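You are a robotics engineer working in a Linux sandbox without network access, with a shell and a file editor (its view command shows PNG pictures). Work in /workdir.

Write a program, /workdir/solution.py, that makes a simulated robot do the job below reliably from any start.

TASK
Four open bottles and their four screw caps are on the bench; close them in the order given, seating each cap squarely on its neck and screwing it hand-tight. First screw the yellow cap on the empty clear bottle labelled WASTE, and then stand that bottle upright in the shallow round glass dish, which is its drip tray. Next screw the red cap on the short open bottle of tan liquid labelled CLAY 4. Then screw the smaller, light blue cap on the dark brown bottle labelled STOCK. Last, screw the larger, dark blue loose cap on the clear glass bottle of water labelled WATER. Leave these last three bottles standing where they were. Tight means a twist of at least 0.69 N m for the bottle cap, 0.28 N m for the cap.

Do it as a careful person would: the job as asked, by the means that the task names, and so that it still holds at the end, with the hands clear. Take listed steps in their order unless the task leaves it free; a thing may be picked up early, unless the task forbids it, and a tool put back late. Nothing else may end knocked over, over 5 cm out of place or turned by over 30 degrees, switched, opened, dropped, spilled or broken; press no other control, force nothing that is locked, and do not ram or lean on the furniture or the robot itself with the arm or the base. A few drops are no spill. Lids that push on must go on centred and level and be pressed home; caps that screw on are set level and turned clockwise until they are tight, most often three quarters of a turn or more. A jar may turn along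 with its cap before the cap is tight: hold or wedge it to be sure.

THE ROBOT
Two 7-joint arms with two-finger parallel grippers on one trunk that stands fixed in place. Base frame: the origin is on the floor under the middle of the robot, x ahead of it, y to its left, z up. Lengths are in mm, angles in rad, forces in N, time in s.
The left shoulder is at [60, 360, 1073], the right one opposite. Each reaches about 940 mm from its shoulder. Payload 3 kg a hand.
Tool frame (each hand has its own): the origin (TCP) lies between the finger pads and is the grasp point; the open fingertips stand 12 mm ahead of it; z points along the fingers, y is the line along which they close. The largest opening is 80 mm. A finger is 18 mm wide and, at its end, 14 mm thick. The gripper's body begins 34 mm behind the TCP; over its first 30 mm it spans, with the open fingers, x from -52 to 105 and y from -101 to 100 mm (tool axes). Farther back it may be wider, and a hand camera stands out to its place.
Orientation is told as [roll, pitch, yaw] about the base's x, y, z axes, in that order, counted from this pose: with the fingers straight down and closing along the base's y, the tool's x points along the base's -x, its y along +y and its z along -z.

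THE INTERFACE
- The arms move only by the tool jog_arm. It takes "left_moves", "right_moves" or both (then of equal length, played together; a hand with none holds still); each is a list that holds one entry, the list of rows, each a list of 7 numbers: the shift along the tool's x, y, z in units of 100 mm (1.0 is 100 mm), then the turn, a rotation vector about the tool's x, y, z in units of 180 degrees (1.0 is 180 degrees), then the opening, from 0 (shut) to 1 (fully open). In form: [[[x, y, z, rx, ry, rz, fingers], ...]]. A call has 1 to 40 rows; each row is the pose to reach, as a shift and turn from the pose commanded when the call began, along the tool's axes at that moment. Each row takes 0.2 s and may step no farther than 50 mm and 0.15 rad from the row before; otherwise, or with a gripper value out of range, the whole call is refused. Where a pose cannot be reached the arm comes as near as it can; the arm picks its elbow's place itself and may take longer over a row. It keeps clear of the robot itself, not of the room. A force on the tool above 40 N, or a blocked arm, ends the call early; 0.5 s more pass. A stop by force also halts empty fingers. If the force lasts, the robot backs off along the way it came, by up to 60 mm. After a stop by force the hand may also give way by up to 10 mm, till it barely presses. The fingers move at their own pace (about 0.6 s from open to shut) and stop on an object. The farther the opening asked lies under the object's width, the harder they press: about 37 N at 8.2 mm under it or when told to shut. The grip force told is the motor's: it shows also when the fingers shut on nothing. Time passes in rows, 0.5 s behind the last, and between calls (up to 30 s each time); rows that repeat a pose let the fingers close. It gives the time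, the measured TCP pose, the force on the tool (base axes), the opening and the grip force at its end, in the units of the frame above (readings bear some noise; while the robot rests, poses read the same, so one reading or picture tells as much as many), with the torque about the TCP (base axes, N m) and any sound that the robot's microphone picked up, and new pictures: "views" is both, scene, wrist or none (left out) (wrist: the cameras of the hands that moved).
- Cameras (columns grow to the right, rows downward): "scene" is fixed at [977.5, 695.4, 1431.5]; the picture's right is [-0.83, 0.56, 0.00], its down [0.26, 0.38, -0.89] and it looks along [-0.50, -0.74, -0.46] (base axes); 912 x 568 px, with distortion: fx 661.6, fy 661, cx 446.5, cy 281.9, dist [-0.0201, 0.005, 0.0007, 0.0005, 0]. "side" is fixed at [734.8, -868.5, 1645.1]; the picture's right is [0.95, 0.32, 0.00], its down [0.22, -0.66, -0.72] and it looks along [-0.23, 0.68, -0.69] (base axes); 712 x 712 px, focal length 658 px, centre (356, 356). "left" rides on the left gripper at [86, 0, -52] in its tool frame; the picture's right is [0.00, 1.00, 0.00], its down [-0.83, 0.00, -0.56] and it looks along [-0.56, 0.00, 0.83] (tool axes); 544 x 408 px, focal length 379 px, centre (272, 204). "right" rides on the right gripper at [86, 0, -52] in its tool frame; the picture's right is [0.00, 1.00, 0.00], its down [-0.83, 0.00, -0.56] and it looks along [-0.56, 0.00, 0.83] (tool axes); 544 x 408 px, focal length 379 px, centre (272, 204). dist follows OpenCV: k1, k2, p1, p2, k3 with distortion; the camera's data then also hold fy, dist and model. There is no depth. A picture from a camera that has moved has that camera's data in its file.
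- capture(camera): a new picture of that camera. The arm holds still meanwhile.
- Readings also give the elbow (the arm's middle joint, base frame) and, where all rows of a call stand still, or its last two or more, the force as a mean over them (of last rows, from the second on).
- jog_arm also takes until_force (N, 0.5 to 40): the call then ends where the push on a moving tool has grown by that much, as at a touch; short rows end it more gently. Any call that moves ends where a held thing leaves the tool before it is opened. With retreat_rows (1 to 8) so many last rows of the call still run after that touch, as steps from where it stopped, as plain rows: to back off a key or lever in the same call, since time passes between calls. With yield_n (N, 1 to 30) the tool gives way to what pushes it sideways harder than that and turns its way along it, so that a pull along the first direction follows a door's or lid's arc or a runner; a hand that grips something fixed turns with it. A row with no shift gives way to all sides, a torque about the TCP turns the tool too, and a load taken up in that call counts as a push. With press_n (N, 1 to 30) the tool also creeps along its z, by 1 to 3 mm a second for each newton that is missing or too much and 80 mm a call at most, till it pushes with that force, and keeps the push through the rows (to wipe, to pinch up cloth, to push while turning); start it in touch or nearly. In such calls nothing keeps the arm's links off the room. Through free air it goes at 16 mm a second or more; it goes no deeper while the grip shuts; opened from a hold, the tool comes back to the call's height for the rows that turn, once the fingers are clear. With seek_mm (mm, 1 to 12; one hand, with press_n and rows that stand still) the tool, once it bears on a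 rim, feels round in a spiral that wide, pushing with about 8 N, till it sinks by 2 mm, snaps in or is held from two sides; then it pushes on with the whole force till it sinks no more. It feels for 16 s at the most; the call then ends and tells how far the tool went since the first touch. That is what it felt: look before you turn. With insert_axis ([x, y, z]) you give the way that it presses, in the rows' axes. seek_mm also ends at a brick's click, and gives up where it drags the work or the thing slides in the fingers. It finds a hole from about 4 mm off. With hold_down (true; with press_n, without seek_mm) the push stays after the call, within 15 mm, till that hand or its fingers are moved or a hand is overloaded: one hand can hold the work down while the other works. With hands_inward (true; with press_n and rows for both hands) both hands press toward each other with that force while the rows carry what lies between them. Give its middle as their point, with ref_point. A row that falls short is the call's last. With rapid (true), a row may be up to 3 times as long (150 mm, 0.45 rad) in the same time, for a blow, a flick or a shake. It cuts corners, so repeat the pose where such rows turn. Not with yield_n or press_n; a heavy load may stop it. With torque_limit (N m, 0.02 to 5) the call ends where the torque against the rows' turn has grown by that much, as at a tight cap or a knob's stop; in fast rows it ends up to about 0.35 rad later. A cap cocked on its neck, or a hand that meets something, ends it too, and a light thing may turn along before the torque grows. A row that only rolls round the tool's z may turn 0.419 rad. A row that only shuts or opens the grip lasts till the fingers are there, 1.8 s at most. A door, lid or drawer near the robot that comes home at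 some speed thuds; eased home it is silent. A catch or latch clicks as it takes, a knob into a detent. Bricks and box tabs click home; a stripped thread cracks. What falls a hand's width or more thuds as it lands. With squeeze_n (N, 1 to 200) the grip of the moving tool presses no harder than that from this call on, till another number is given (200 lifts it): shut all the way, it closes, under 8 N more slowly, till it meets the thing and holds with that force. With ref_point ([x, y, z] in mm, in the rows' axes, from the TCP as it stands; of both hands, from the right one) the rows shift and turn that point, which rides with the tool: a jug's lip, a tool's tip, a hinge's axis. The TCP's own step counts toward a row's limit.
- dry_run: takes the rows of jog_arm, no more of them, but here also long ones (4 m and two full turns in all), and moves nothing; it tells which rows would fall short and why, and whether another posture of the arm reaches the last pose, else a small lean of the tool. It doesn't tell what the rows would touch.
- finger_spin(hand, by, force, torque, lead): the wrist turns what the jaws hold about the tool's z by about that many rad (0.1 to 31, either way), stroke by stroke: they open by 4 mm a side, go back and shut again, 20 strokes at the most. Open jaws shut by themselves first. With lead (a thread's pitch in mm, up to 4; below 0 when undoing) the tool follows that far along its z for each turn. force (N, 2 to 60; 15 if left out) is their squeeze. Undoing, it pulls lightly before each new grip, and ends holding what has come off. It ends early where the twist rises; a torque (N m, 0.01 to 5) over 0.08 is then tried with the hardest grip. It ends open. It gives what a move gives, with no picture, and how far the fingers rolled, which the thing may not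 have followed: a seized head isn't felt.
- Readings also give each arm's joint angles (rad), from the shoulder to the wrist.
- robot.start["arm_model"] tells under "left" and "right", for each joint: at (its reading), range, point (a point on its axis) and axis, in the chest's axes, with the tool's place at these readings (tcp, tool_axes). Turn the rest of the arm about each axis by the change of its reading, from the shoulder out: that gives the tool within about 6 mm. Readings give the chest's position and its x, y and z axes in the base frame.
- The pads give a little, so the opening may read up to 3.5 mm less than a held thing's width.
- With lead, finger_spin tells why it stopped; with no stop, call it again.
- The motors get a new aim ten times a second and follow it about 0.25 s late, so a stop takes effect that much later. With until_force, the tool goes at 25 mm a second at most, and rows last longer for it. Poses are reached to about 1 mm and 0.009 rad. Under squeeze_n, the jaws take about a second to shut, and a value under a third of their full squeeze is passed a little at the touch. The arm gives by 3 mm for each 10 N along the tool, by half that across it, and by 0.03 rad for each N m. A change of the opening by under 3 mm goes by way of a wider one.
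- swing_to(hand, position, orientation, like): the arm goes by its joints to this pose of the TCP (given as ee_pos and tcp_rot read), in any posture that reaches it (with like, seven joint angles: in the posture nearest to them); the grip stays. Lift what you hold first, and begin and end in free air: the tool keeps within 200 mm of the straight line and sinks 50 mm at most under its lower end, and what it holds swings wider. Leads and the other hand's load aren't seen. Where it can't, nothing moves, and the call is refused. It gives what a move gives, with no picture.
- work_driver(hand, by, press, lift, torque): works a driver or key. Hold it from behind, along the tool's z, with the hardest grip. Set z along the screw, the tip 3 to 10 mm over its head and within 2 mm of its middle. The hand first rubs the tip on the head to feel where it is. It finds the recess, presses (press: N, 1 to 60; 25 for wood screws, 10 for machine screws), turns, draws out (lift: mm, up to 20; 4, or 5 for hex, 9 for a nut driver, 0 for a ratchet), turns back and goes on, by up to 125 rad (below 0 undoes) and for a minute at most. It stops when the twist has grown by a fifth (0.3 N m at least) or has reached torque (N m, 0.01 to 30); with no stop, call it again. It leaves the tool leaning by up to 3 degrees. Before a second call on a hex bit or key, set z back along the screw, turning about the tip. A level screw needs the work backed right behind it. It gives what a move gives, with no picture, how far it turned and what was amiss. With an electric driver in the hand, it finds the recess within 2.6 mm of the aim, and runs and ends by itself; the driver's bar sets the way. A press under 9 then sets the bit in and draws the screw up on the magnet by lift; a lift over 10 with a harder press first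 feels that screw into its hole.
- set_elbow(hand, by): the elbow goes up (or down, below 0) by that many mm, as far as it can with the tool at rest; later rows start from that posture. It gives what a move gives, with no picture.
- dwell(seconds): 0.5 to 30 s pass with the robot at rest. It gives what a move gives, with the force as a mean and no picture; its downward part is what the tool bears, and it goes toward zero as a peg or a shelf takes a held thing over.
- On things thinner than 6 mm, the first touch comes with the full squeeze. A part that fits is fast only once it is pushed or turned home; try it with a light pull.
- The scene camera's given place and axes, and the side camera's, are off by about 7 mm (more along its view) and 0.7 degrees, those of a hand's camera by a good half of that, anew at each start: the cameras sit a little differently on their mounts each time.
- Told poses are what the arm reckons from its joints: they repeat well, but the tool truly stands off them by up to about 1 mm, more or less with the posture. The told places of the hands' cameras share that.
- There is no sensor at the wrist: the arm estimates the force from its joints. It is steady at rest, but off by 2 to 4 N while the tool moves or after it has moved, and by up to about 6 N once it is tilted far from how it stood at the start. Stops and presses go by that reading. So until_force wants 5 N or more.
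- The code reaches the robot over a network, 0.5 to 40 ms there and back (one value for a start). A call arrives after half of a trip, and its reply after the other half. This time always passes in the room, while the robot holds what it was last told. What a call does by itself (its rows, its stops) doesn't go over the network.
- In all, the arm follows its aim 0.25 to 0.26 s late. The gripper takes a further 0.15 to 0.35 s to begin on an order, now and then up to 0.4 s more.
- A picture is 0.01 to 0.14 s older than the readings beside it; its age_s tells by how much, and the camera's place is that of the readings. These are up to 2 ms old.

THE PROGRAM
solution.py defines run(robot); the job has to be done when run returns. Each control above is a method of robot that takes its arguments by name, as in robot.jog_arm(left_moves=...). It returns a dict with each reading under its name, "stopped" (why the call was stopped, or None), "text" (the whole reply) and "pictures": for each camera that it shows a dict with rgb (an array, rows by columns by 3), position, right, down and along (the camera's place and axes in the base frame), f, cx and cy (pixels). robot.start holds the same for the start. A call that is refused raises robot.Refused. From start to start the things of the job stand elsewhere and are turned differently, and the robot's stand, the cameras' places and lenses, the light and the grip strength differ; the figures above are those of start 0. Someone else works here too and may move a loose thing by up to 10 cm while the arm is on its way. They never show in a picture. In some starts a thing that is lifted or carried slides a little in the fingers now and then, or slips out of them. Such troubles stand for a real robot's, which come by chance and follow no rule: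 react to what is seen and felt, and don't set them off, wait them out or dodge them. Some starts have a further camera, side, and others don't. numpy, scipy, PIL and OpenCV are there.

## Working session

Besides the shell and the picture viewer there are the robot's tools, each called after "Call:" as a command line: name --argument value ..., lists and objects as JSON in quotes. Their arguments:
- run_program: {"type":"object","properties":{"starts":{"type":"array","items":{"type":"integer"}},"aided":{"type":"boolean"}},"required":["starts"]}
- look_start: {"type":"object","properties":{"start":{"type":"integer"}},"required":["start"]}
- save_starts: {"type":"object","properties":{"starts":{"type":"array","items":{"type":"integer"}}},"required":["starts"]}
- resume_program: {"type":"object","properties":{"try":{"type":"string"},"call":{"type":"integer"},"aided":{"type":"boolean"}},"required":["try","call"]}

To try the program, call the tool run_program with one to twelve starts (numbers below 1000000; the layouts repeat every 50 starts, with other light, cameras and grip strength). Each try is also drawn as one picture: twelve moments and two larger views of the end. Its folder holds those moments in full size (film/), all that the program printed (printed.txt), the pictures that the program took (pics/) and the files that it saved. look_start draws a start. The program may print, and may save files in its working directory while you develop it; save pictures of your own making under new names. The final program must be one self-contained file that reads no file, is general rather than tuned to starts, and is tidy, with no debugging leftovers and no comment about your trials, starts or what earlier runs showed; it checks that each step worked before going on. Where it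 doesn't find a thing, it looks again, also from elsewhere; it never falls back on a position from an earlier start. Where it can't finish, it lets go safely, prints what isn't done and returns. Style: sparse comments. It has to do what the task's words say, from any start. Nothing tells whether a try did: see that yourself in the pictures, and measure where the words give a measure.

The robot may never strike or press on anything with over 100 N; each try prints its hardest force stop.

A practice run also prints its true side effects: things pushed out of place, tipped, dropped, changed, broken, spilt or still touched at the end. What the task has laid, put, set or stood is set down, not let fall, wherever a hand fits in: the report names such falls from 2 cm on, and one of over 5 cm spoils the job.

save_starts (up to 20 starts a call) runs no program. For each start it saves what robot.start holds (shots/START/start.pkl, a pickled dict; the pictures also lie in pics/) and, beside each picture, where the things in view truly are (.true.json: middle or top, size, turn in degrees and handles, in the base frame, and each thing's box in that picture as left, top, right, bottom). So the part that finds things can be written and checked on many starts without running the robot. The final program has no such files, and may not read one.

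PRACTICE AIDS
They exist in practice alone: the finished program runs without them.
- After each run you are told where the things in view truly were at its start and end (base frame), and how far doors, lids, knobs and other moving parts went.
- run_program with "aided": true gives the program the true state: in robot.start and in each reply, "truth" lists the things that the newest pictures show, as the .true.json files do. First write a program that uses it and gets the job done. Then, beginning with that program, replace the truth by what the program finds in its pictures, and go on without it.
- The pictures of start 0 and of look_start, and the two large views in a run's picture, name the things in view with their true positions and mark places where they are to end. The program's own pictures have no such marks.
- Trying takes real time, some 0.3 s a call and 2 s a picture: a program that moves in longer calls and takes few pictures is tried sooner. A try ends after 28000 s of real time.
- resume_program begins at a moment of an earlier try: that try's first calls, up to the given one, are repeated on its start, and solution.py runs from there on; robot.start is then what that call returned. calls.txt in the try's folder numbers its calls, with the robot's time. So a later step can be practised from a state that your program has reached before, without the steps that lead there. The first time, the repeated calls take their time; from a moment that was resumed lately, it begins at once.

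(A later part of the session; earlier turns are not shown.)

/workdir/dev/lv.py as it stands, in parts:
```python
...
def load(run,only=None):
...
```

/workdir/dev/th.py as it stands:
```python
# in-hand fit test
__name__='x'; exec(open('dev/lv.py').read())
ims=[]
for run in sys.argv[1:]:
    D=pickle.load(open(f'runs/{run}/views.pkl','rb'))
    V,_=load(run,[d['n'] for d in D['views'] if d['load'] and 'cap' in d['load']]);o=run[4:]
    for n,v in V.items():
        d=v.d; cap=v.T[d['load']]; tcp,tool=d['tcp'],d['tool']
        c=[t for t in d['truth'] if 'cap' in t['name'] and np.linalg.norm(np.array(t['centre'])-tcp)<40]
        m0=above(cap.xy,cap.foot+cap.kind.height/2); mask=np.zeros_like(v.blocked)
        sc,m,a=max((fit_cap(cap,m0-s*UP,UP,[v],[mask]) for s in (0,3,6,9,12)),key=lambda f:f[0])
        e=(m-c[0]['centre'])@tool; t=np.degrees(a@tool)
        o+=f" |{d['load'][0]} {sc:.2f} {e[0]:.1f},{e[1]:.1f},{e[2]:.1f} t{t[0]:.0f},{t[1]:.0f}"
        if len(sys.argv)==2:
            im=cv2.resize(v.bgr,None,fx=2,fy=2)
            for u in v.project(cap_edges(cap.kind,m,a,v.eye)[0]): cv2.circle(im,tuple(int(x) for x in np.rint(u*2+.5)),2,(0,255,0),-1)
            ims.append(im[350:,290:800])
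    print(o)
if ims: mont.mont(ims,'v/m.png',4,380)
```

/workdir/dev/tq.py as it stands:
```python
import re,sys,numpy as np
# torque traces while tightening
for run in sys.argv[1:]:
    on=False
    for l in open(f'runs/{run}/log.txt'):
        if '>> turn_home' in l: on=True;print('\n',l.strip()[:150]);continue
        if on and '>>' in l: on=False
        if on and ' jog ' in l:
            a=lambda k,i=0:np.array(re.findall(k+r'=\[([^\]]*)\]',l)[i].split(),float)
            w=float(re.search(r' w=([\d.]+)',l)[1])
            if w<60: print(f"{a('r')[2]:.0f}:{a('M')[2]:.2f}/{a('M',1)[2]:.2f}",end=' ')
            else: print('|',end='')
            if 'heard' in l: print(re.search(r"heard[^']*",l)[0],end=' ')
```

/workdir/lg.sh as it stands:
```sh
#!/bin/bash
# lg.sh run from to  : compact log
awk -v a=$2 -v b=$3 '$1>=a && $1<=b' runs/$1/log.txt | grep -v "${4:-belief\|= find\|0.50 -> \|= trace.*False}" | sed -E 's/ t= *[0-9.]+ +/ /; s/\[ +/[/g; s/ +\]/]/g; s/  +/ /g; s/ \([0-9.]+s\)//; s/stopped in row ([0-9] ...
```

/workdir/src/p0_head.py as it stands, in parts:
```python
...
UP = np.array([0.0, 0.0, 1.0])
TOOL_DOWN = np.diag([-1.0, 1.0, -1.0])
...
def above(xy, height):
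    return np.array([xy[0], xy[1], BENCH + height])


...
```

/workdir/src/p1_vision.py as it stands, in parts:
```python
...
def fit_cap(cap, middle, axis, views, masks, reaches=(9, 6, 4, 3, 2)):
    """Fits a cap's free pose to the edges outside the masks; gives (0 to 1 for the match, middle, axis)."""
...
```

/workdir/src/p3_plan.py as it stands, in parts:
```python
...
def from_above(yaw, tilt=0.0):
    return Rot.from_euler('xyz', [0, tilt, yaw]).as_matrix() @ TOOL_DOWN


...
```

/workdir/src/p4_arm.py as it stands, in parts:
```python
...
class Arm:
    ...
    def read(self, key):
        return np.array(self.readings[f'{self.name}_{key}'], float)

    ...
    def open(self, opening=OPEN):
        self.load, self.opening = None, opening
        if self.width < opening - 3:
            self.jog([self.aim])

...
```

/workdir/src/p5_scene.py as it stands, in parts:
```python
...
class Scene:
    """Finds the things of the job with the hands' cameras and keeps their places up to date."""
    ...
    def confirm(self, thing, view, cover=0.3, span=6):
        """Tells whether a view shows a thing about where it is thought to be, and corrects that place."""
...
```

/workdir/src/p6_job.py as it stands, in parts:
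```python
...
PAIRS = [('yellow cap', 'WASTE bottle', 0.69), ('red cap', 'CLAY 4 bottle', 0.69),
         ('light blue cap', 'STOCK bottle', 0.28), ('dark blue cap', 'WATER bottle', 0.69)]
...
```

```bash
cd /workdir && W=330 ./lg.sh 010_start10 68 77 | tail -14; echo; W=170 ./lg.sh 010_start0 126 146 | grep -v "let_go\|overlook"
```

```text
 71 TRUE bottle cap (343.0, 463.0, 1033.0) -153.0 0 [1020.0, 1046.0]
 71 >> overlook [211.7 608.57] 0
 72 l 8 p=[235.6 650.2 1289.9] r=[-0.3 6.7 58.8] F=[-0.8 0.6 -0.1] M=[0.15 -0.11 0.14] w=71.7 g=0.0
 73 l 2 view p=[235.8 650. 1290.1] r=[0. 6.6 58.7] F=[-0.8 1.4 -0.1] M=[-0.04 -0.01 0.11] w=71.7 g=0.1
 73 = tightening WASTE bottle@[342.93 463.44]^0.0 [342.93 463.44] -> (Hold(right az 43 h 58.0 so 58 q [1.55 0.98 -0.35 1.24 -2.15 0.7 -0.52]), Stroke(left tilt 0 90..-10)) 
 73 >> take_hold WASTE bottle@[342.93 463.44]^0.0 Hold(right az 43 h 58.0 so 58 q [1.55 0.98 -0.35 1.24 -2.15 0.7 -0.52])
 74 l 3 p=[182.1 771.3 1290.1] r=[-0.1 0.1 73.2] F=[-0.3 2.7 -3.1] M=[-0.26 -0.12 0.13] w=71.7 g=0.1
 75 swi r 0 p=[277.4 402.3 1199.9] r=[82.3 90. -54.9] F=[-1.5 -2.6 4.1] M=[0.3 1.03 0.43] w=80.1 g=0.0 | other F=[-0.3 3.5 -2.9] M=[-0.42 0.01 0.06] q=[1.68 0.42 -0.37 1.58 -2. 0.65 -0.87]
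 76 r 2 p=[276.7 402.5 1196.5] r=[38.6 90. -98.6] F=[-1.3 -2.9 5.1] M=[0.11 1. 0.54] w=80.1 g=0.1 | other F=[-0.1 3.7 -2.8] M=[-0.49 0.06 0.07] q=[1.68 0.42 -0.37 1.59 -2.01 0.65 -0.86] ['right hand out of reach, approached as far as the arm can: row 1 (row 1: the arm would meet the other arm; sho']
 76 !! TROUBLE take_hold Trouble('the right hand did not get through')
 76 >> recover 
 76 >> let_go left
 76 >> release_hold 
 77 r 1 p=[277. 401.3 1199.6] r=[30. 90. -106.7] F=[-1.4 -3.1 3.2] M=[0.23 0.71 0.47] w=80.1 g=0.0 | other F=[-0.2 3.4 -3.3] M=[-0.48 -0.03 0.13] q=[1.67 0.41 -0.37 1.59 -2.02 0.64 -0.86]

126 r 15 p=[580.2 74.1 1099.9] r=[0.1 -0.2 39.8] F=[1.9 -2.7 1.5] M=[0.4 0.47 -0.01] w=80.1 g=0.1
127 r 1 p=[582.4 72.9 1097.] r=[0. 0.3 39.7] F=[1. -3.2 1.8] M=[0.43 0.35 0.18] w=80.1 g=0.0
128 r 2 view p=[582.4 73.1 1097.4] r=[0. 0.3 39.7] F=[1.5 -3.4 1.2] M=[0.48 0.43 0.12] w=80.1 g=0.0
128 = confirm WASTE bottle@[581.89 73.11]^0.0 view128 -> True WASTE bottle@[581.37 72.46]^0.0
129 r 2 uf9 p=[581.5 72. 1035.8] r=[-0.1 0.3 39.7] F=[-0.9 -1. 1.6] M=[0.31 0.02 0.01] w=72.0 g=0.1
130 r 1 {'squeeze_n': 200.0} p=[581.3 72.2 1035.8] r=[-0.1 0.3 39.8] F=[-0.9 -1.1 1.6] M=[0.32 0. 0.07] w=55.2 g=36.6
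131 r 6 p=[582. 72.1 1077.7] r=[-0.1 0.3 39.7] F=[-1.7 -1.7 0.4] M=[0.25 -0.07 -0.15] w=46.2 g=0.0
132 r 40 p=[597.1 53.2 1077.6] r=[-0.2 0.3 37.6] F=[-2.3 -2.7 3.1] M=[0.49 -0.14 0.04] w=0.0 g=28.7 ['stopped in row 4 (right hand): the held thing left the tool; the com
132 !! TROUBLE carry Trouble('the WASTE bottle slipped out of the fingers')
132 >> recover 
133 r 1 p=[597.4 53.7 1077.6] r=[-0.1 0.3 37.6] F=[-2.1 -1.9 1.1] M=[0.27 -0.08 0.02] w=71.7 g=0.2
134 r 1 p=[597.3 53.7 1084.2] r=[-0.1 0.3 37.6] F=[-0.7 -1.9 0.5] M=[0.25 0.14 -0.03] w=71.7 g=0.1
135 r 19 p=[413.3 -607. 1288.9] r=[-0.1 0.3 -35.] F=[-1.7 -0.8 1.5] M=[0.21 -0.02 0.04] w=71.7 g=0.1
136 r 1 p=[410.7 -608.3 1289.5] r=[0.4 -0.2 -35.] F=[-0.6 -0.2 1.5] M=[0.15 0.06 0.] w=71.7 g=0.1
136 >> stand_in_dish WASTE bottle@[597.44 53.12]^0.0 dish@[639.26 -504.06]^0.0
136 >> review [639.26 -504.06] [597.44 53.12] [618.35 -225.47]
137 l 9 p=[512.1 199.7 1290.5] r=[-0.2 6.6 -19.5] F=[0.9 0.2 0.1] M=[-0.07 0.04 0.01] w=71.7 g=0.1
138 l 2 view p=[512. 199.7 1290.5] r=[-0.2 6.7 -19.5] F=[0.7 0.4 0.] M=[-0.08 0. -0.02] w=71.7 g=0.0
138 TRUE waste bottle (579.0, 73.0, 970.0) 166.0 0 [900.0, 1040.0]
138 TRUE bottle cap (579.0, 73.0, 1030.0) -70.0 0 [1017.0, 1043.0]
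138 = trace WASTE bottle@[597.44 53.12]^0.0 view138 150 -> True WASTE bottle@[580.55 73.37]^0.0
138 = trace STOCK bottle@[681.27 27.61]^0.0 view138 150 -> True STOCK bottle@[681.06 27.46]^0.0
139 l 9 p=[440.3 562.1 1289.9] r=[-0.4 0.1 27.9] F=[-0.7 -0.3 -0.6] M=[0.09 -0.14 -0.03] w=71.7 g=0.1
140 r 13 p=[641.1 -144.5 1291.] r=[-0.2 6.8 20.3] F=[1.2 -1.9 2.7] M=[0.28 0.19 0.] w=71.7 g=0.0
141 r 2 view p=[641.3 -144.1 1290.4] r=[-0.1 6.9 20.3] F=[1.3 -1.6 2.4] M=[0.13 0.2 0.09] w=71.7 g=0.0
142 r 9 p=[507.4 -472. 1289.7] r=[0.1 6.8 -14.1] F=[1.9 -0.3 2.4] M=[0.32 0.31 0.01] w=71.7 g=0.0
143 r 2 view p=[507.5 -471.5 1290.1] r=[0. 6.9 -14.] F=[1.1 -0.6 3.4] M=[0.37 0.21 -0.05] w=71.7 g=0.1
143 = route WASTE bottle@[580.55 73.37]^0.0 [639.53 -504.55] (left, right) 28.00 -> Route(right tilt 0 off -0 lift 42.0 [580.55 73.37]->[639.53 -504.55] n59) 
143 >> carry WASTE bottle@[580.55 73.37]^0.0 Route(right tilt 0 off -0 lift 42.0 [580.55 73.37]->[639.53 -504.55] n59) dish@[639.53 -504.55]^0.0
143 >> grasp right WASTE bottle@[580.55 73.37]^0.0 0.69 0.00
143 >> hover right WASTE bottle@[580.55 73.37]^0.0 0.69 0.00
144 r 15 p=[581.8 73.4 1100.] r=[-0.2 -0.2 39.5] F=[-0.4 -0.8 2.9] M=[0.37 0.2 -0.08] w=71.7 g=0.0
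145 r 1 p=[581. 72.9 1096.8] r=[-0.2 -0.2 39.9] F=[0. -0.7 3.5] M=[0.23 0.2 -0.03] w=71.7 g=0.0
146 r 2 view p=[581.1 73. 1097.] r=[-0.2 -0.2 39.9] F=[-0.3 -0.8 3.5] M=[0.24 0.18 -0.02] w=71.7 g=0.0
146 = confirm WASTE bottle@[580.55 73.37]^0.0 view146 -> True WASTE bottle@[580.25 72.63]^0.0
```

```bash
cd /workdir && cat > dev/pk.py <<'E'
import re,sys,glob,numpy as np
# pecks: offsets of each touch (tool axes) from the last (successful) one
for r in sorted(glob.glob(f'runs/{sys.argv[1]}_*')):
    on=False;o=r[9:]
    for l in open(r+'/log.txt'):
        if '>> seat' in l: on=True;P=[];name=re.search(r'\((\w)\w+ tilt (\S+).*?\) (\w)',l).groups()
        if on and '>> start_thread' in l:
            on=False;P=np.array(P);k=int(np.argmax(P[:,2]<P[-1,2]+5));c,s=np.cos(P[k,3]),np.sin(P[k,3]);d=(P[:k,:2]-P[k,:2])@np.array([[-c,-s],[-s,c]])
            o+=f"\n    {name[2]}/{name[0]}/{name[1]} z{P[-1,2]-900:.1f} "+' '.join(f'({a:.1f},{b:.1f})' for a,b in d) if k else f" {name[2]}:first z{P[-1,2]-900:.1f}"
        if on and "'until_force': 6.0" in l:
            a=lambda k:np.array(re.findall(' '+k+r'=\[([^\]]*)\]',l)[0].split(),float);P.append(np.r_[a('p'),np.radians(a('r')[2])])
    print(o)
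E
python3 dev/pk.py 010; export OMP_NUM_THREADS=1; python3 dev/th.py 010_start{0,2,8,11,12,13} | cut -c1-250; tail -qn1 runs/010*/log.txt | cut -c1-160;  python3 dev/tq.py 010_start{2,8,11} | cut -c1-420 | sed 's/>> turn_home//; s/Stroke//'
```

```text
start0
    y/l/0 z138.8 (-1.3,-0.1) (-2.3,0.5) (-2.0,1.0) (-1.8,1.7) (0.2,1.4) r:first z113.8 l:first z138.9
    d/r/0 z138.7 (-0.6,-0.1) (0.8,-1.2) (-0.4,-1.7) (-1.4,-0.6) (-1.3,0.3) (1.0,1.2)
start10 y:first z139.5
start11 y:first z139.7 r:first z114.7 l:first z138.7
    d/r/0 z140.0 (-1.1,-0.3) (-1.9,-1.8) (-2.5,-0.6) (-1.6,0.6) (-0.7,1.6)
start12 y:first z140.4 r:first z113.5 l:first z140.2 d:first z139.3
start13
    y/l/0 z139.4 (-1.8,0.7) (-2.9,-0.7) (-2.8,0.6) (-2.0,2.2) (-0.3,0.6) r:first z113.7
    l/r/-20 z139.7 (-1.1,-0.9) (-0.8,-2.3) (-2.4,-1.5) (-2.0,-0.3) (-1.3,0.4)
    d/r/0 z139.0 (-1.3,-0.8) (-1.6,-1.3) (-2.1,-0.9) (-2.8,0.4) (-0.5,0.6)
start2 y:first z140.2 r:first z114.3
    l/l/-10 z140.0 (-2.2,-0.0) (-2.3,-0.6) (-3.0,0.7) (-1.8,0.8) d:first z140.4
start6
start8 y:first z139.5
    r/l/0 z114.3 (0.3,1.1) l:first z139.3
    d/r/0 z139.5 (0.7,-0.3)
start0 |y 0.47 -0.3,1.2,-0.4 t-0,0 |r 0.49 -0.7,1.0,-0.2 t1,1 |l 0.43 0.5,0.3,-1.3 t2,0 |d 0.31 0.6,-0.5,0.2 t-1,-0
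start2 |y 0.63 -0.8,-0.3,-0.7 t-0,-0 |r 0.60 -0.4,0.7,-0.7 t-0,-0 |l 0.41 0.3,-0.6,-1.2 t-12,-0 |d 0.41 0.6,-0.6,-0.8 t-0,0
start8 |y 0.41 0.2,-0.3,0.1 t-1,-1 |r 0.54 1.0,-0.2,-0.3 t-0,0 |l 0.47 0.3,0.3,0.2 t-1,1 |d 0.36 1.1,-0.9,-0.3 t-0,0
start11 |y 0.38 0.8,0.1,-0.9 t1,0 |r 0.56 0.1,-0.1,-1.0 t-0,0 |l 0.49 1.1,2.5,-0.8 t1,0 |d 0.33 1.1,2.3,-2.5 t3,1
start12 |y 0.54 0.1,0.1,-0.5 t-0,0 |r 0.55 1.6,0.3,-1.4 t1,0 |l 0.43 1.2,0.5,-0.3 t-0,1 |d 0.37 -0.3,-0.2,0.0 t0,-0
start13 |y 0.49 1.6,0.3,-0.9 t0,-0 |r 0.58 1.6,0.5,-0.6 t1,0 |l 0.64 0.6,-0.9,-2.1 t-17,-0 |d 0.44 0.1,-0.6,-1.5 t1,0
391 t= 791.7 mounts [array([-4.21,  1.24, -1.1 ,  4.25, -1.15, -0.63]), array([ 0.77,  1.85,  2.  , -0.76,  0.41, -3.46])]
129 t= 244.0 mounts [array([ 0.5 , -2.8 , -2.26,  0.24, -1.78, -1.37]), array([-0.32, -1.11, -5.56,  0.43,  1.69,  1.99])]
359 t= 731.5 mounts [array([ 0.44,  0.14,  6.6 , -1.21, -0.01, -0.77]), array([ 3.49, -3.88, -0.84,  1.77,  1.2 , -4.66])]
336 t= 695.7 mounts [array([-3.29, -0.98,  3.32,  0.2 ,  0.76, -0.14]), array([1.5 , 4.59, 2.09, 5.14, 1.29, 1.61])]
445 t= 847.0 mounts [array([-0.22, -7.51, -3.7 ,  3.88,  3.1 , -0.94]), array([-3.7 , -2.96,  0.04, -1.57, -0.52, -2.9 ])]
414 t= 824.5 mounts [array([ 3.43,  2.8 , -1.65, -1.31, -0.23,  0.2 ]), array([-2.78, -0.39,  3.38, -2.4 ,  1.15,  3.68])]
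229 t= 487.0 mounts [array([-4.55, -5.69, -2.37, -0.67,  3.34,  0.58]), array([ 0.54,  0.84, -4.63,  3.07,  0.6 ,  4.04])]
354 t= 730.7 mounts [array([-2.63,  0.31,  1.54, -0.04,  0.76, -1.59]), array([ 0.51,  2.7 ,  1.39, -1.55, -3.23,  2.29])]

 70 t= 148.7  WASTE bottle@[589.14   1.98]^0.0 right (left tilt 0 -4..-104) 0.69
|||-4:0.10/-0.77 -4:0.09/-0.76 -104:0.07/-0.84 ||-4:0.03/-0.69 -4:0.03/-0.68 -104:0.07/-0.76 ||-4:0.08/-0.89 -4:0.08/-0.90 -34:-0.12/-0.78 -35:0.49/-1.23 -38:0.51/-1.06 -40:0.42/-1.09 -43:0.69/-1.29 -45:0.62/-1.28 -48:0.59/-1.42 -50:0.66/-1.37 -52:1.17/-1.66 |
 168 t= 348.3  CLAY 4 bottle@[759.46 150.66]^0.0 right (left tilt 10 53..3) 0.69
||53:0.15/-0.38 53:0.16/-0.39 3:0.09/-0.39 ||53:0.04/-0.40 53:0.06/-0.40 3:-0.02/-0.47 ||54:0.05/-0.39 54:0.08/-0.42 3:0.05/-0.51 ||53:0.03/-0.43 54:0.05/-0.44 3:0.02/-0.48 ||53:0.14/-0.52 53:0.07/-0.43 13:-0.34/-0.36 11:0.39/-0.88 9:0.45/-0.88 6:0.60/-0.97 ||54:0.11/-0.48 54:0.11/-0.46 52:0.53/-0.89 49:0.42/-0.82 47:0.29/-0.90 45:1.29/-1.60 |
 276 t= 547.9  STOCK bottle@[779.98  28.72]^0.0 right (left tilt -10 15..-35) 0.28
||15:0.15/-0.44 15:0.14/-0.44 -35:0.06/-0.36 ||15:-0.08/-0.51 15:-0.05/-0.43 -35:0.18/-0.47 ||15:0.04/-0.47 15:0.05/-0.50 -35:0.07/-0.41 ||15:0.04/-0.46 15:0.05/-0.47 -35:0.15/-0.40 ||15:-0.05/-0.40 15:0.00/-0.41 -35:-0.04/-0.48 ||15:0.06/-0.38 15:0.06/-0.37 -35:0.01/-0.32 ||15:0.17/-0.38 15:0.13/-0.40 -16:-0.06/-0.26 -17:0.55/-0.77 -20:0.51/-0.94 -22:0.50/-0.89 |
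 379 t= 749.9  WATER bottle@[ 702.52 -209.62]^0.0 left (right tilt 0 163..63) 0.69
||||163:0.02/0.52 163:0.01/0.48 63:-0.02/0.41 ||163:0.00/0.66 163:0.00/0.68 63:0.00/0.46 ||163:-0.05/0.48 163:-0.07/0.42 138:-0.32/0.72 136:0.47/0.08 134:0.43/-0.04 132:0.60/-0.10 129:0.73/-0.34 127:0.90/-0.56 |
 67 t= 137.2  WASTE bottle@[590.27 117.88]^0.0 right (left tilt 0 46..-64) 0.69
||45:0.18/0.00 45:0.19/-0.03 -64:0.37/-0.16 ||46:0.07/0.16 46:0.07/0.18 -61:0.27/0.01 -63:0.35/-0.14 ||46:0.19/0.00 46:0.20/0.02 44:0.46/-0.06 41:0.54/-0.17 38:0.62/-0.25 36:0.51/-0.26 34:0.62/-0.39 31:0.76/-0.57 28:0.71/-0.57 26:0.84/-0.61 23:0.97/-0.71 21:0.94/-0.66 18:1.00/-0.60 16:0.94/-0.36 14:1.67/-1.07 |
 171 t= 341.8  CLAY 4 bottle@[700.64 190.07]^0.0 right (left tilt 10 55..-45) 0.69
||55:0.22/-0.10 55:0.23/-0.07 -45:0.37/-0.11 ||55:0.11/-0.05 55:0.10/-0.04 -45:0.35/-0.21 ||55:0.28/-0.03 55:0.27/0.01 7:-0.02/0.21 5:0.61/-0.43 3:0.64/-0.45 0:0.67/-0.50 -2:0.64/-0.54 -5:0.73/-0.52 -7:0.92/-0.72 -10:0.80/-0.53 -12:1.23/-0.92 |
 242 t= 492.6  STOCK bottle@[720.97  83.54]^0.0 right (left tilt 0 47..-53) 0.28
|||47:0.18/-0.12 47:0.20/-0.15 -52:0.25/0.09 ||47:0.03/0.11 47:0.03/0.09 -52:0.22/-0.14 ||47:0.31/-0.08 47:0.32/-0.09 -52:0.30/-0.16 ||48:0.32/-0.07 48:0.31/-0.07 40:0.13/0.27 38:0.51/-0.16 35:0.33/-0.34 33:0.37/-0.22 30:0.57/-0.22 28:0.72/-0.27 26:0.69/-0.44 23:0.73/-0.41 21:0.82/-0.52 |
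 318 t= 652.7  WATER bottle@[720.74 -22.56]^0.0 left (right tilt 0 77..-23) 0.69
||77:0.01/0.08 77:0.00/0.08 -23:0.09/0.04 ||77:0.07/-0.10 77:0.05/-0.10 -23:0.20/0.11 ||77:0.14/0.06 77:0.07/-0.01 52:-0.11/0.17 50:0.31/-0.30 48:0.64/-0.66 46:0.73/-0.67 43:0.74/-0.67 41:0.84/-0.76 38:1.02/-0.89 36:1.21/-1.09 |
 70 t= 145.9  WASTE bottle@[593.62 124.35]^0.0 right (left tilt 0 36..-64) 0.69
||36:0.13/-0.04 36:0.09/-0.02 -64:0.06/-0.03 ||36:0.10/-0.03 36:0.13/-0.05 -64:0.14/-0.20 ||36:0.01/-0.10 36:-0.03/-0.12 6:-0.19/0.11 5:0.54/-0.51 2:0.38/-0.26 0:0.38/-0.45 -3:0.62/-0.67 -5:0.68/-0.70 -7:0.55/-0.57 -10:0.60/-0.66 -12:1.33/-1.38 |
 156 t= 326.8  CLAY 4 bottle@[707.44 133.57]^0.0 right (left tilt 10 41..-59) 0.69
||41:0.06/0.13 41:0.06/0.12 -59:-0.07/-0.19 ||41:0.16/0.13 41:0.13/0.13 -59:0.12/-0.02 ||41:0.07/-0.13 41:0.04/-0.11 7:-0.09/0.01 5:0.52/-0.32 2:0.46/-0.36 0:0.52/-0.46 -2:0.51/-0.53 -5:0.66/-0.70 -8:0.45/-0.60 -10:0.47/-0.72 -11:1.29/-1.40 |
 223 t= 465.8  STOCK bottle@[ 717.94 -113.  ]^0.0 left (right tilt 0 41..-39) 0.28
|||41:0.07/-0.07 41:0.06/-0.08 -39:0.00/-0.15 ||41:-0.03/-0.14 41:-0.04/-0.19 -39:0.13/-0.13 ||41:0.01/0.07 41:0.01/0.08 -39:0.01/-0.09 ||41:0.07/0.07 41:0.07/0.08 -36:-0.36/0.13 -37:0.29/-0.49 ||41:-0.07/-0.31 41:-0.08/-0.26 40:0.43/-0.46 37:0.57/-0.63 |
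 314 t= 644.6  WATER bottle@[ 680.04 -288.93]^0.0 left (right tilt 0 26..-74) 0.69
||27:0.05/0.04 27:0.05/0.08 -73:0.00/-0.17 ||27:0.00/-0.03 27:-0.01/0.04 -73:0.11/-0.25 ||27:-0.05/-0.32 27:-0.03/-0.35 0:-0.21/-0.03 -1:0.37/-0.42 -4:0.44/-0.79 -6:0.62/-0.86 -9:0.61/-0.85 -11:0.87/-0.96 -13:1.03/-1.14 |
```

```bash
cd /workdir && cat > dev/turn.py <<'E'
import pickle,sys,glob,numpy as np
# true turn of each cap against its bottle, and the bottle's shift and turn
B={'yellow cap':'waste bottle','red cap':'sample bottle','light blue cap':'lab bottle','dark blue cap':'water bottle'}
for r in sorted(glob.glob(f'runs/{sys.argv[1]}_*')):
    L=pickle.load(open(r+'/views.pkl','rb'))['views'];o=r[9:]
    for c,b in B.items():
        ks=[i for i,d in enumerate(L) if d['load']==c]
        if not ks: continue
        d=L[ks[-1]];near=lambda d,name,p,R:[t for t in d['truth'] if t['name'] in name and np.linalg.norm(np.array(t['centre'])[:2]-p[:2])<R]
        try: c0=near(d,('cap','bottle cap'),d['tcp'],20)[0];b0=near(d,(b,),d['tcp'],40)[0]
        except IndexError: continue
        for d in L[::-1]:
            bb=near(d,(b,),np.array(b0['centre']),900 if 'waste' in b else 120);cc=bb and near(d,('cap','bottle cap'),np.array(bb[0]['centre']),10)
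            if cc: o+=f" | {c[0]} {(c0['yaw']-b0['yaw']-cc[0]['yaw']+bb[0]['yaw']-200)%360+200:.0f} z{cc[0]['foot_top_z'][0]-bb[0]['foot_top_z'][0]:.0f} t{cc[0]['tilt']}";break
    print(o)
print(cc)
E
python3 dev/turn.py 010; python3 dev/tq.py 010_start{0,12,13} | sed -E 's/.*turn_home ([A-Z]+).*/\1/; s/^.*(.{170})$/\1/' | paste - - ; grep -h "squeeze_n" runs/010_start{0,2,8,11,12,13}/log.txt | grep -o " g=[0-9]*" | sort | uniq -c | tr '\n' ' '
```

```text
start0 | y 359 z117 t0 | r 360 z86 t0 | l 429 z116 t0 | d 351 z117 t0
start10 | y 476 z120 t0
start11 | y 361 z117 t0 | r 360 z86 t0 | l 426 z116 t0 | d 351 z117 t0
start12 | y 360 z117 t0 | r 359 z86 t0 | l 432 z116 t0 | d 352 z117 t0
start13 | y 360 z117 t0 | r 360 z86 t0 | l 432 z116 t0 | d 349 z117 t0
start2 | y 359 z117 t0 | r 360 z86 t0 | l 426 z116 t0 | d 349 z117 t0
start6 | y 360 z122 t7
start8 | y 360 z117 t0 | r 349 z86 t0 | l 432 z116 t0 | d 352 z117 t0
[{'name': 'bottle cap', 'centre': [720.0, -24.0, 1030.0], 'size': [57.0, 54.0, 26.0], 'yaw': -21.0, 'tilt': 0, 'foot_top_z': [1017.0, 1043.0]}]
	WASTE
4/0.06 -3:0.43/-0.06 -6:0.46/-0.09 -8:0.44/-0.23 -11:0.67/-0.24 -13:0.63/-0.38 -16:0.62/-0.44 -18:0.63/-0.45 -21:0.72/-0.46 -24:0.58/-0.28 -26:0.84/-0.54 -28:1.28/-1.24 |	CLAY
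1 ||41:-0.03/0.29 41:-0.05/0.29 -59:0.08/0.27 ||41:0.03/0.34 41:0.05/0.32 1:-0.22/0.59 -0:0.45/0.05 -3:0.46/0.02 -5:0.36/0.01 -8:0.24/0.07 -10:0.77/-0.23 -11:1.26/-0.85 |	STOCK
33:-0.07/0.20 -136:-0.02/0.23 132:0.18/0.05 ||-128:0.11/0.46 -128:0.13/0.40 -130:0.39/0.14 -133:0.17/0.11 -135:0.32/-0.06 -138:0.37/0.00 -140:0.53/-0.08 -143:0.52/-0.12 |	WATER
-38:0.10/0.25 ||72:0.02/0.31 72:0.03/0.30 -37:-0.18/0.52 ||73:0.14/0.37 73:0.13/0.36 71:0.42/-0.01 68:0.59/-0.22 66:0.73/-0.23 64:0.72/-0.28 61:0.92/-0.62 59:1.03/-0.83 |	WASTE
 8:-0.18/0.22 6:0.33/-0.21 4:0.46/-0.19 2:0.60/-0.22 -1:0.56/-0.40 -4:0.60/-0.59 -6:0.55/-0.33 -9:0.57/-0.59 -11:0.69/-0.62 -14:0.71/-0.61 -16:1.00/-0.81 -17:1.59/-1.45 |	CLAY
:0.34/0.10 -71:0.03/0.03 ||29:0.02/0.13 29:0.13/0.06 -5:0.23/0.08 -7:0.52/-0.19 -9:0.64/-0.18 -12:0.75/-0.29 -14:0.66/-0.54 -17:0.76/-0.56 -19:0.44/-0.45 -21:1.02/-1.07 |	STOCK
|74:0.22/-0.01 74:0.21/-0.02 -3:-0.05/0.09 -4:0.34/-0.35 ||74:0.10/0.05 74:0.08/0.07 72:0.54/-0.37 69:0.55/-0.19 67:0.47/-0.31 64:0.63/-0.48 62:0.59/-0.51 60:0.64/-0.71 |	WATER
/0.04 35:0.13/0.08 -65:0.15/-0.08 ||35:0.18/0.15 35:0.20/0.11 13:-0.10/0.50 12:0.50/0.09 10:0.61/-0.13 7:0.84/-0.25 5:0.87/-0.34 2:1.09/-0.66 0:1.14/-0.66 -2:1.33/-0.73 |	WASTE
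.19 15:0.04/-0.21 -46:-0.12/-0.10 -47:0.38/-0.49 -50:0.36/-0.65 -52:0.37/-0.59 -55:0.53/-0.61 -57:0.60/-0.51 -60:0.66/-0.97 -62:0.53/-0.83 -65:0.72/-0.67 -67:1.10/-1.14 |	CLAY
/-0.41 -4:0.45/-0.46 -6:0.31/-0.47 -9:0.57/-0.65 -11:0.68/-0.65 -14:0.76/-0.57 -16:0.68/-0.50 -19:0.76/-1.19 -22:0.84/-0.77 -24:0.43/-0.60 -26:0.82/-0.66 -28:1.02/-1.02 |	STOCK
6:0.27/-0.37 ||56:-0.05/0.02 56:-0.03/0.02 54:0.25/-0.08 51:0.24/-0.24 49:0.36/-0.32 46:0.31/-0.34 44:0.37/-0.45 41:0.35/-0.47 39:0.36/-0.49 36:0.19/-0.17 34:0.77/-1.14 |	WATER
.24 180:-0.06/0.28 80:0.07/0.20 ||180:-0.02/0.14 180:-0.03/0.18 151:-0.51/0.62 150:0.26/-0.15 148:0.28/-0.34 146:0.62/-0.45 143:0.72/-0.48 140:0.87/-0.68 138:1.02/-0.71 |	
     11  g=29      13  g=30      21  g=31      30  g=32       1  g=33      16  g=35      28  g=36      12  g=37      13  g=38      12  g=39 
```

```bash
cd /workdir && cat > dev/pk2.py <<'E'
__name__='x'; exec(open('dev/lv.py').read())
import re
rows=[]
for r in sorted(sum([glob.glob(f'runs/{a}_*') for a in sys.argv[1:]],[])):
    n=None
    for l in open(r+'/log.txt'):
        if '>> gauge' in l: n=int(l.split()[0]);z0=None
        if n and "'until_force': 6" in l:
            a=lambda k:np.array(re.findall(' '+k+r'=\[([^\]]*)\]',l)[0].split(),float);p=a('p');z0=z0 or p[2]
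            if p[2]<z0-13:
                v=load(r[5:],[n])[0][n];d=v.d;n=None;cap=v.T[d['load']];b=v.T[[x[1] for x in PAIRS if x[0]==cap.name][0]]
                R=Rot.from_euler('xyz',np.radians(a('r'))).as_matrix()@TOOL_DOWN
                sc=Scene([]);sc.things=list(v.T.values());b0=b.xy;sc.confirm(b,v)
                m0=above(cap.xy,cap.foot+cap.kind.height/2);f0=above(cap.xy,cap.foot)
                _,m,ax=max((fit_cap(cap,m0-s*UP,UP,[v],[0*v.blocked]) for s in (0,3,6,9,12)),key=lambda f:f[0]);f=m-ax*cap.kind.height/2
                H=from_above(np.radians(a('r')[2]))
                e=lambda f,bxy:(p+R@((f-d['tcp'])@d['tool'])-above(bxy,b.kind.thread))@H
                rows.append((cap.name[0],np.r_[e(f,b.xy),e(f0,b.xy),e(f0,b0)[:2]]))
for c in 'yrld':
    A=np.array([x for k,x in rows if k==c]);print(c,len(A),A.mean(0),A.std(0))
A=np.array([x for k,x in rows]);print('all',A.mean(0),A.std(0),'mix',((A[:,:3]+A[:,3:6])/2).std(0))
E
export OMP_NUM_THREADS=1; python3 dev/pk2.py 010
```

```text
y 8 [ 0.34 -0.07 -0.74  0.01 -0.11 -0.28  0.17  0.04] [0.66 0.37 1.33 0.6  0.62 1.   0.74 0.73]
r 6 [-0.31 -0.1  -0.99 -0.54 -0.09 -0.2  -0.51  0.05] [0.33 0.64 0.34 0.81 0.42 0.21 1.78 0.47]
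l 6 [ 0.49  0.31 -0.88 -0.39  0.19 -0.1  -0.34  0.35] [0.65 0.42 0.55 0.54 1.13 0.16 0.99 0.94]
d 6 [ 0.26  0.18 -0.87 -0.3   0.19  0.15  0.04  0.4 ] [0.62 0.4  0.77 0.88 0.41 0.18 1.28 1.11]
all [ 0.2   0.07 -0.86 -0.28  0.03 -0.12 -0.14  0.2 ] [0.65 0.49 0.89 0.75 0.72 0.6  1.26 0.85] mix [0.66 0.56 0.68]
```

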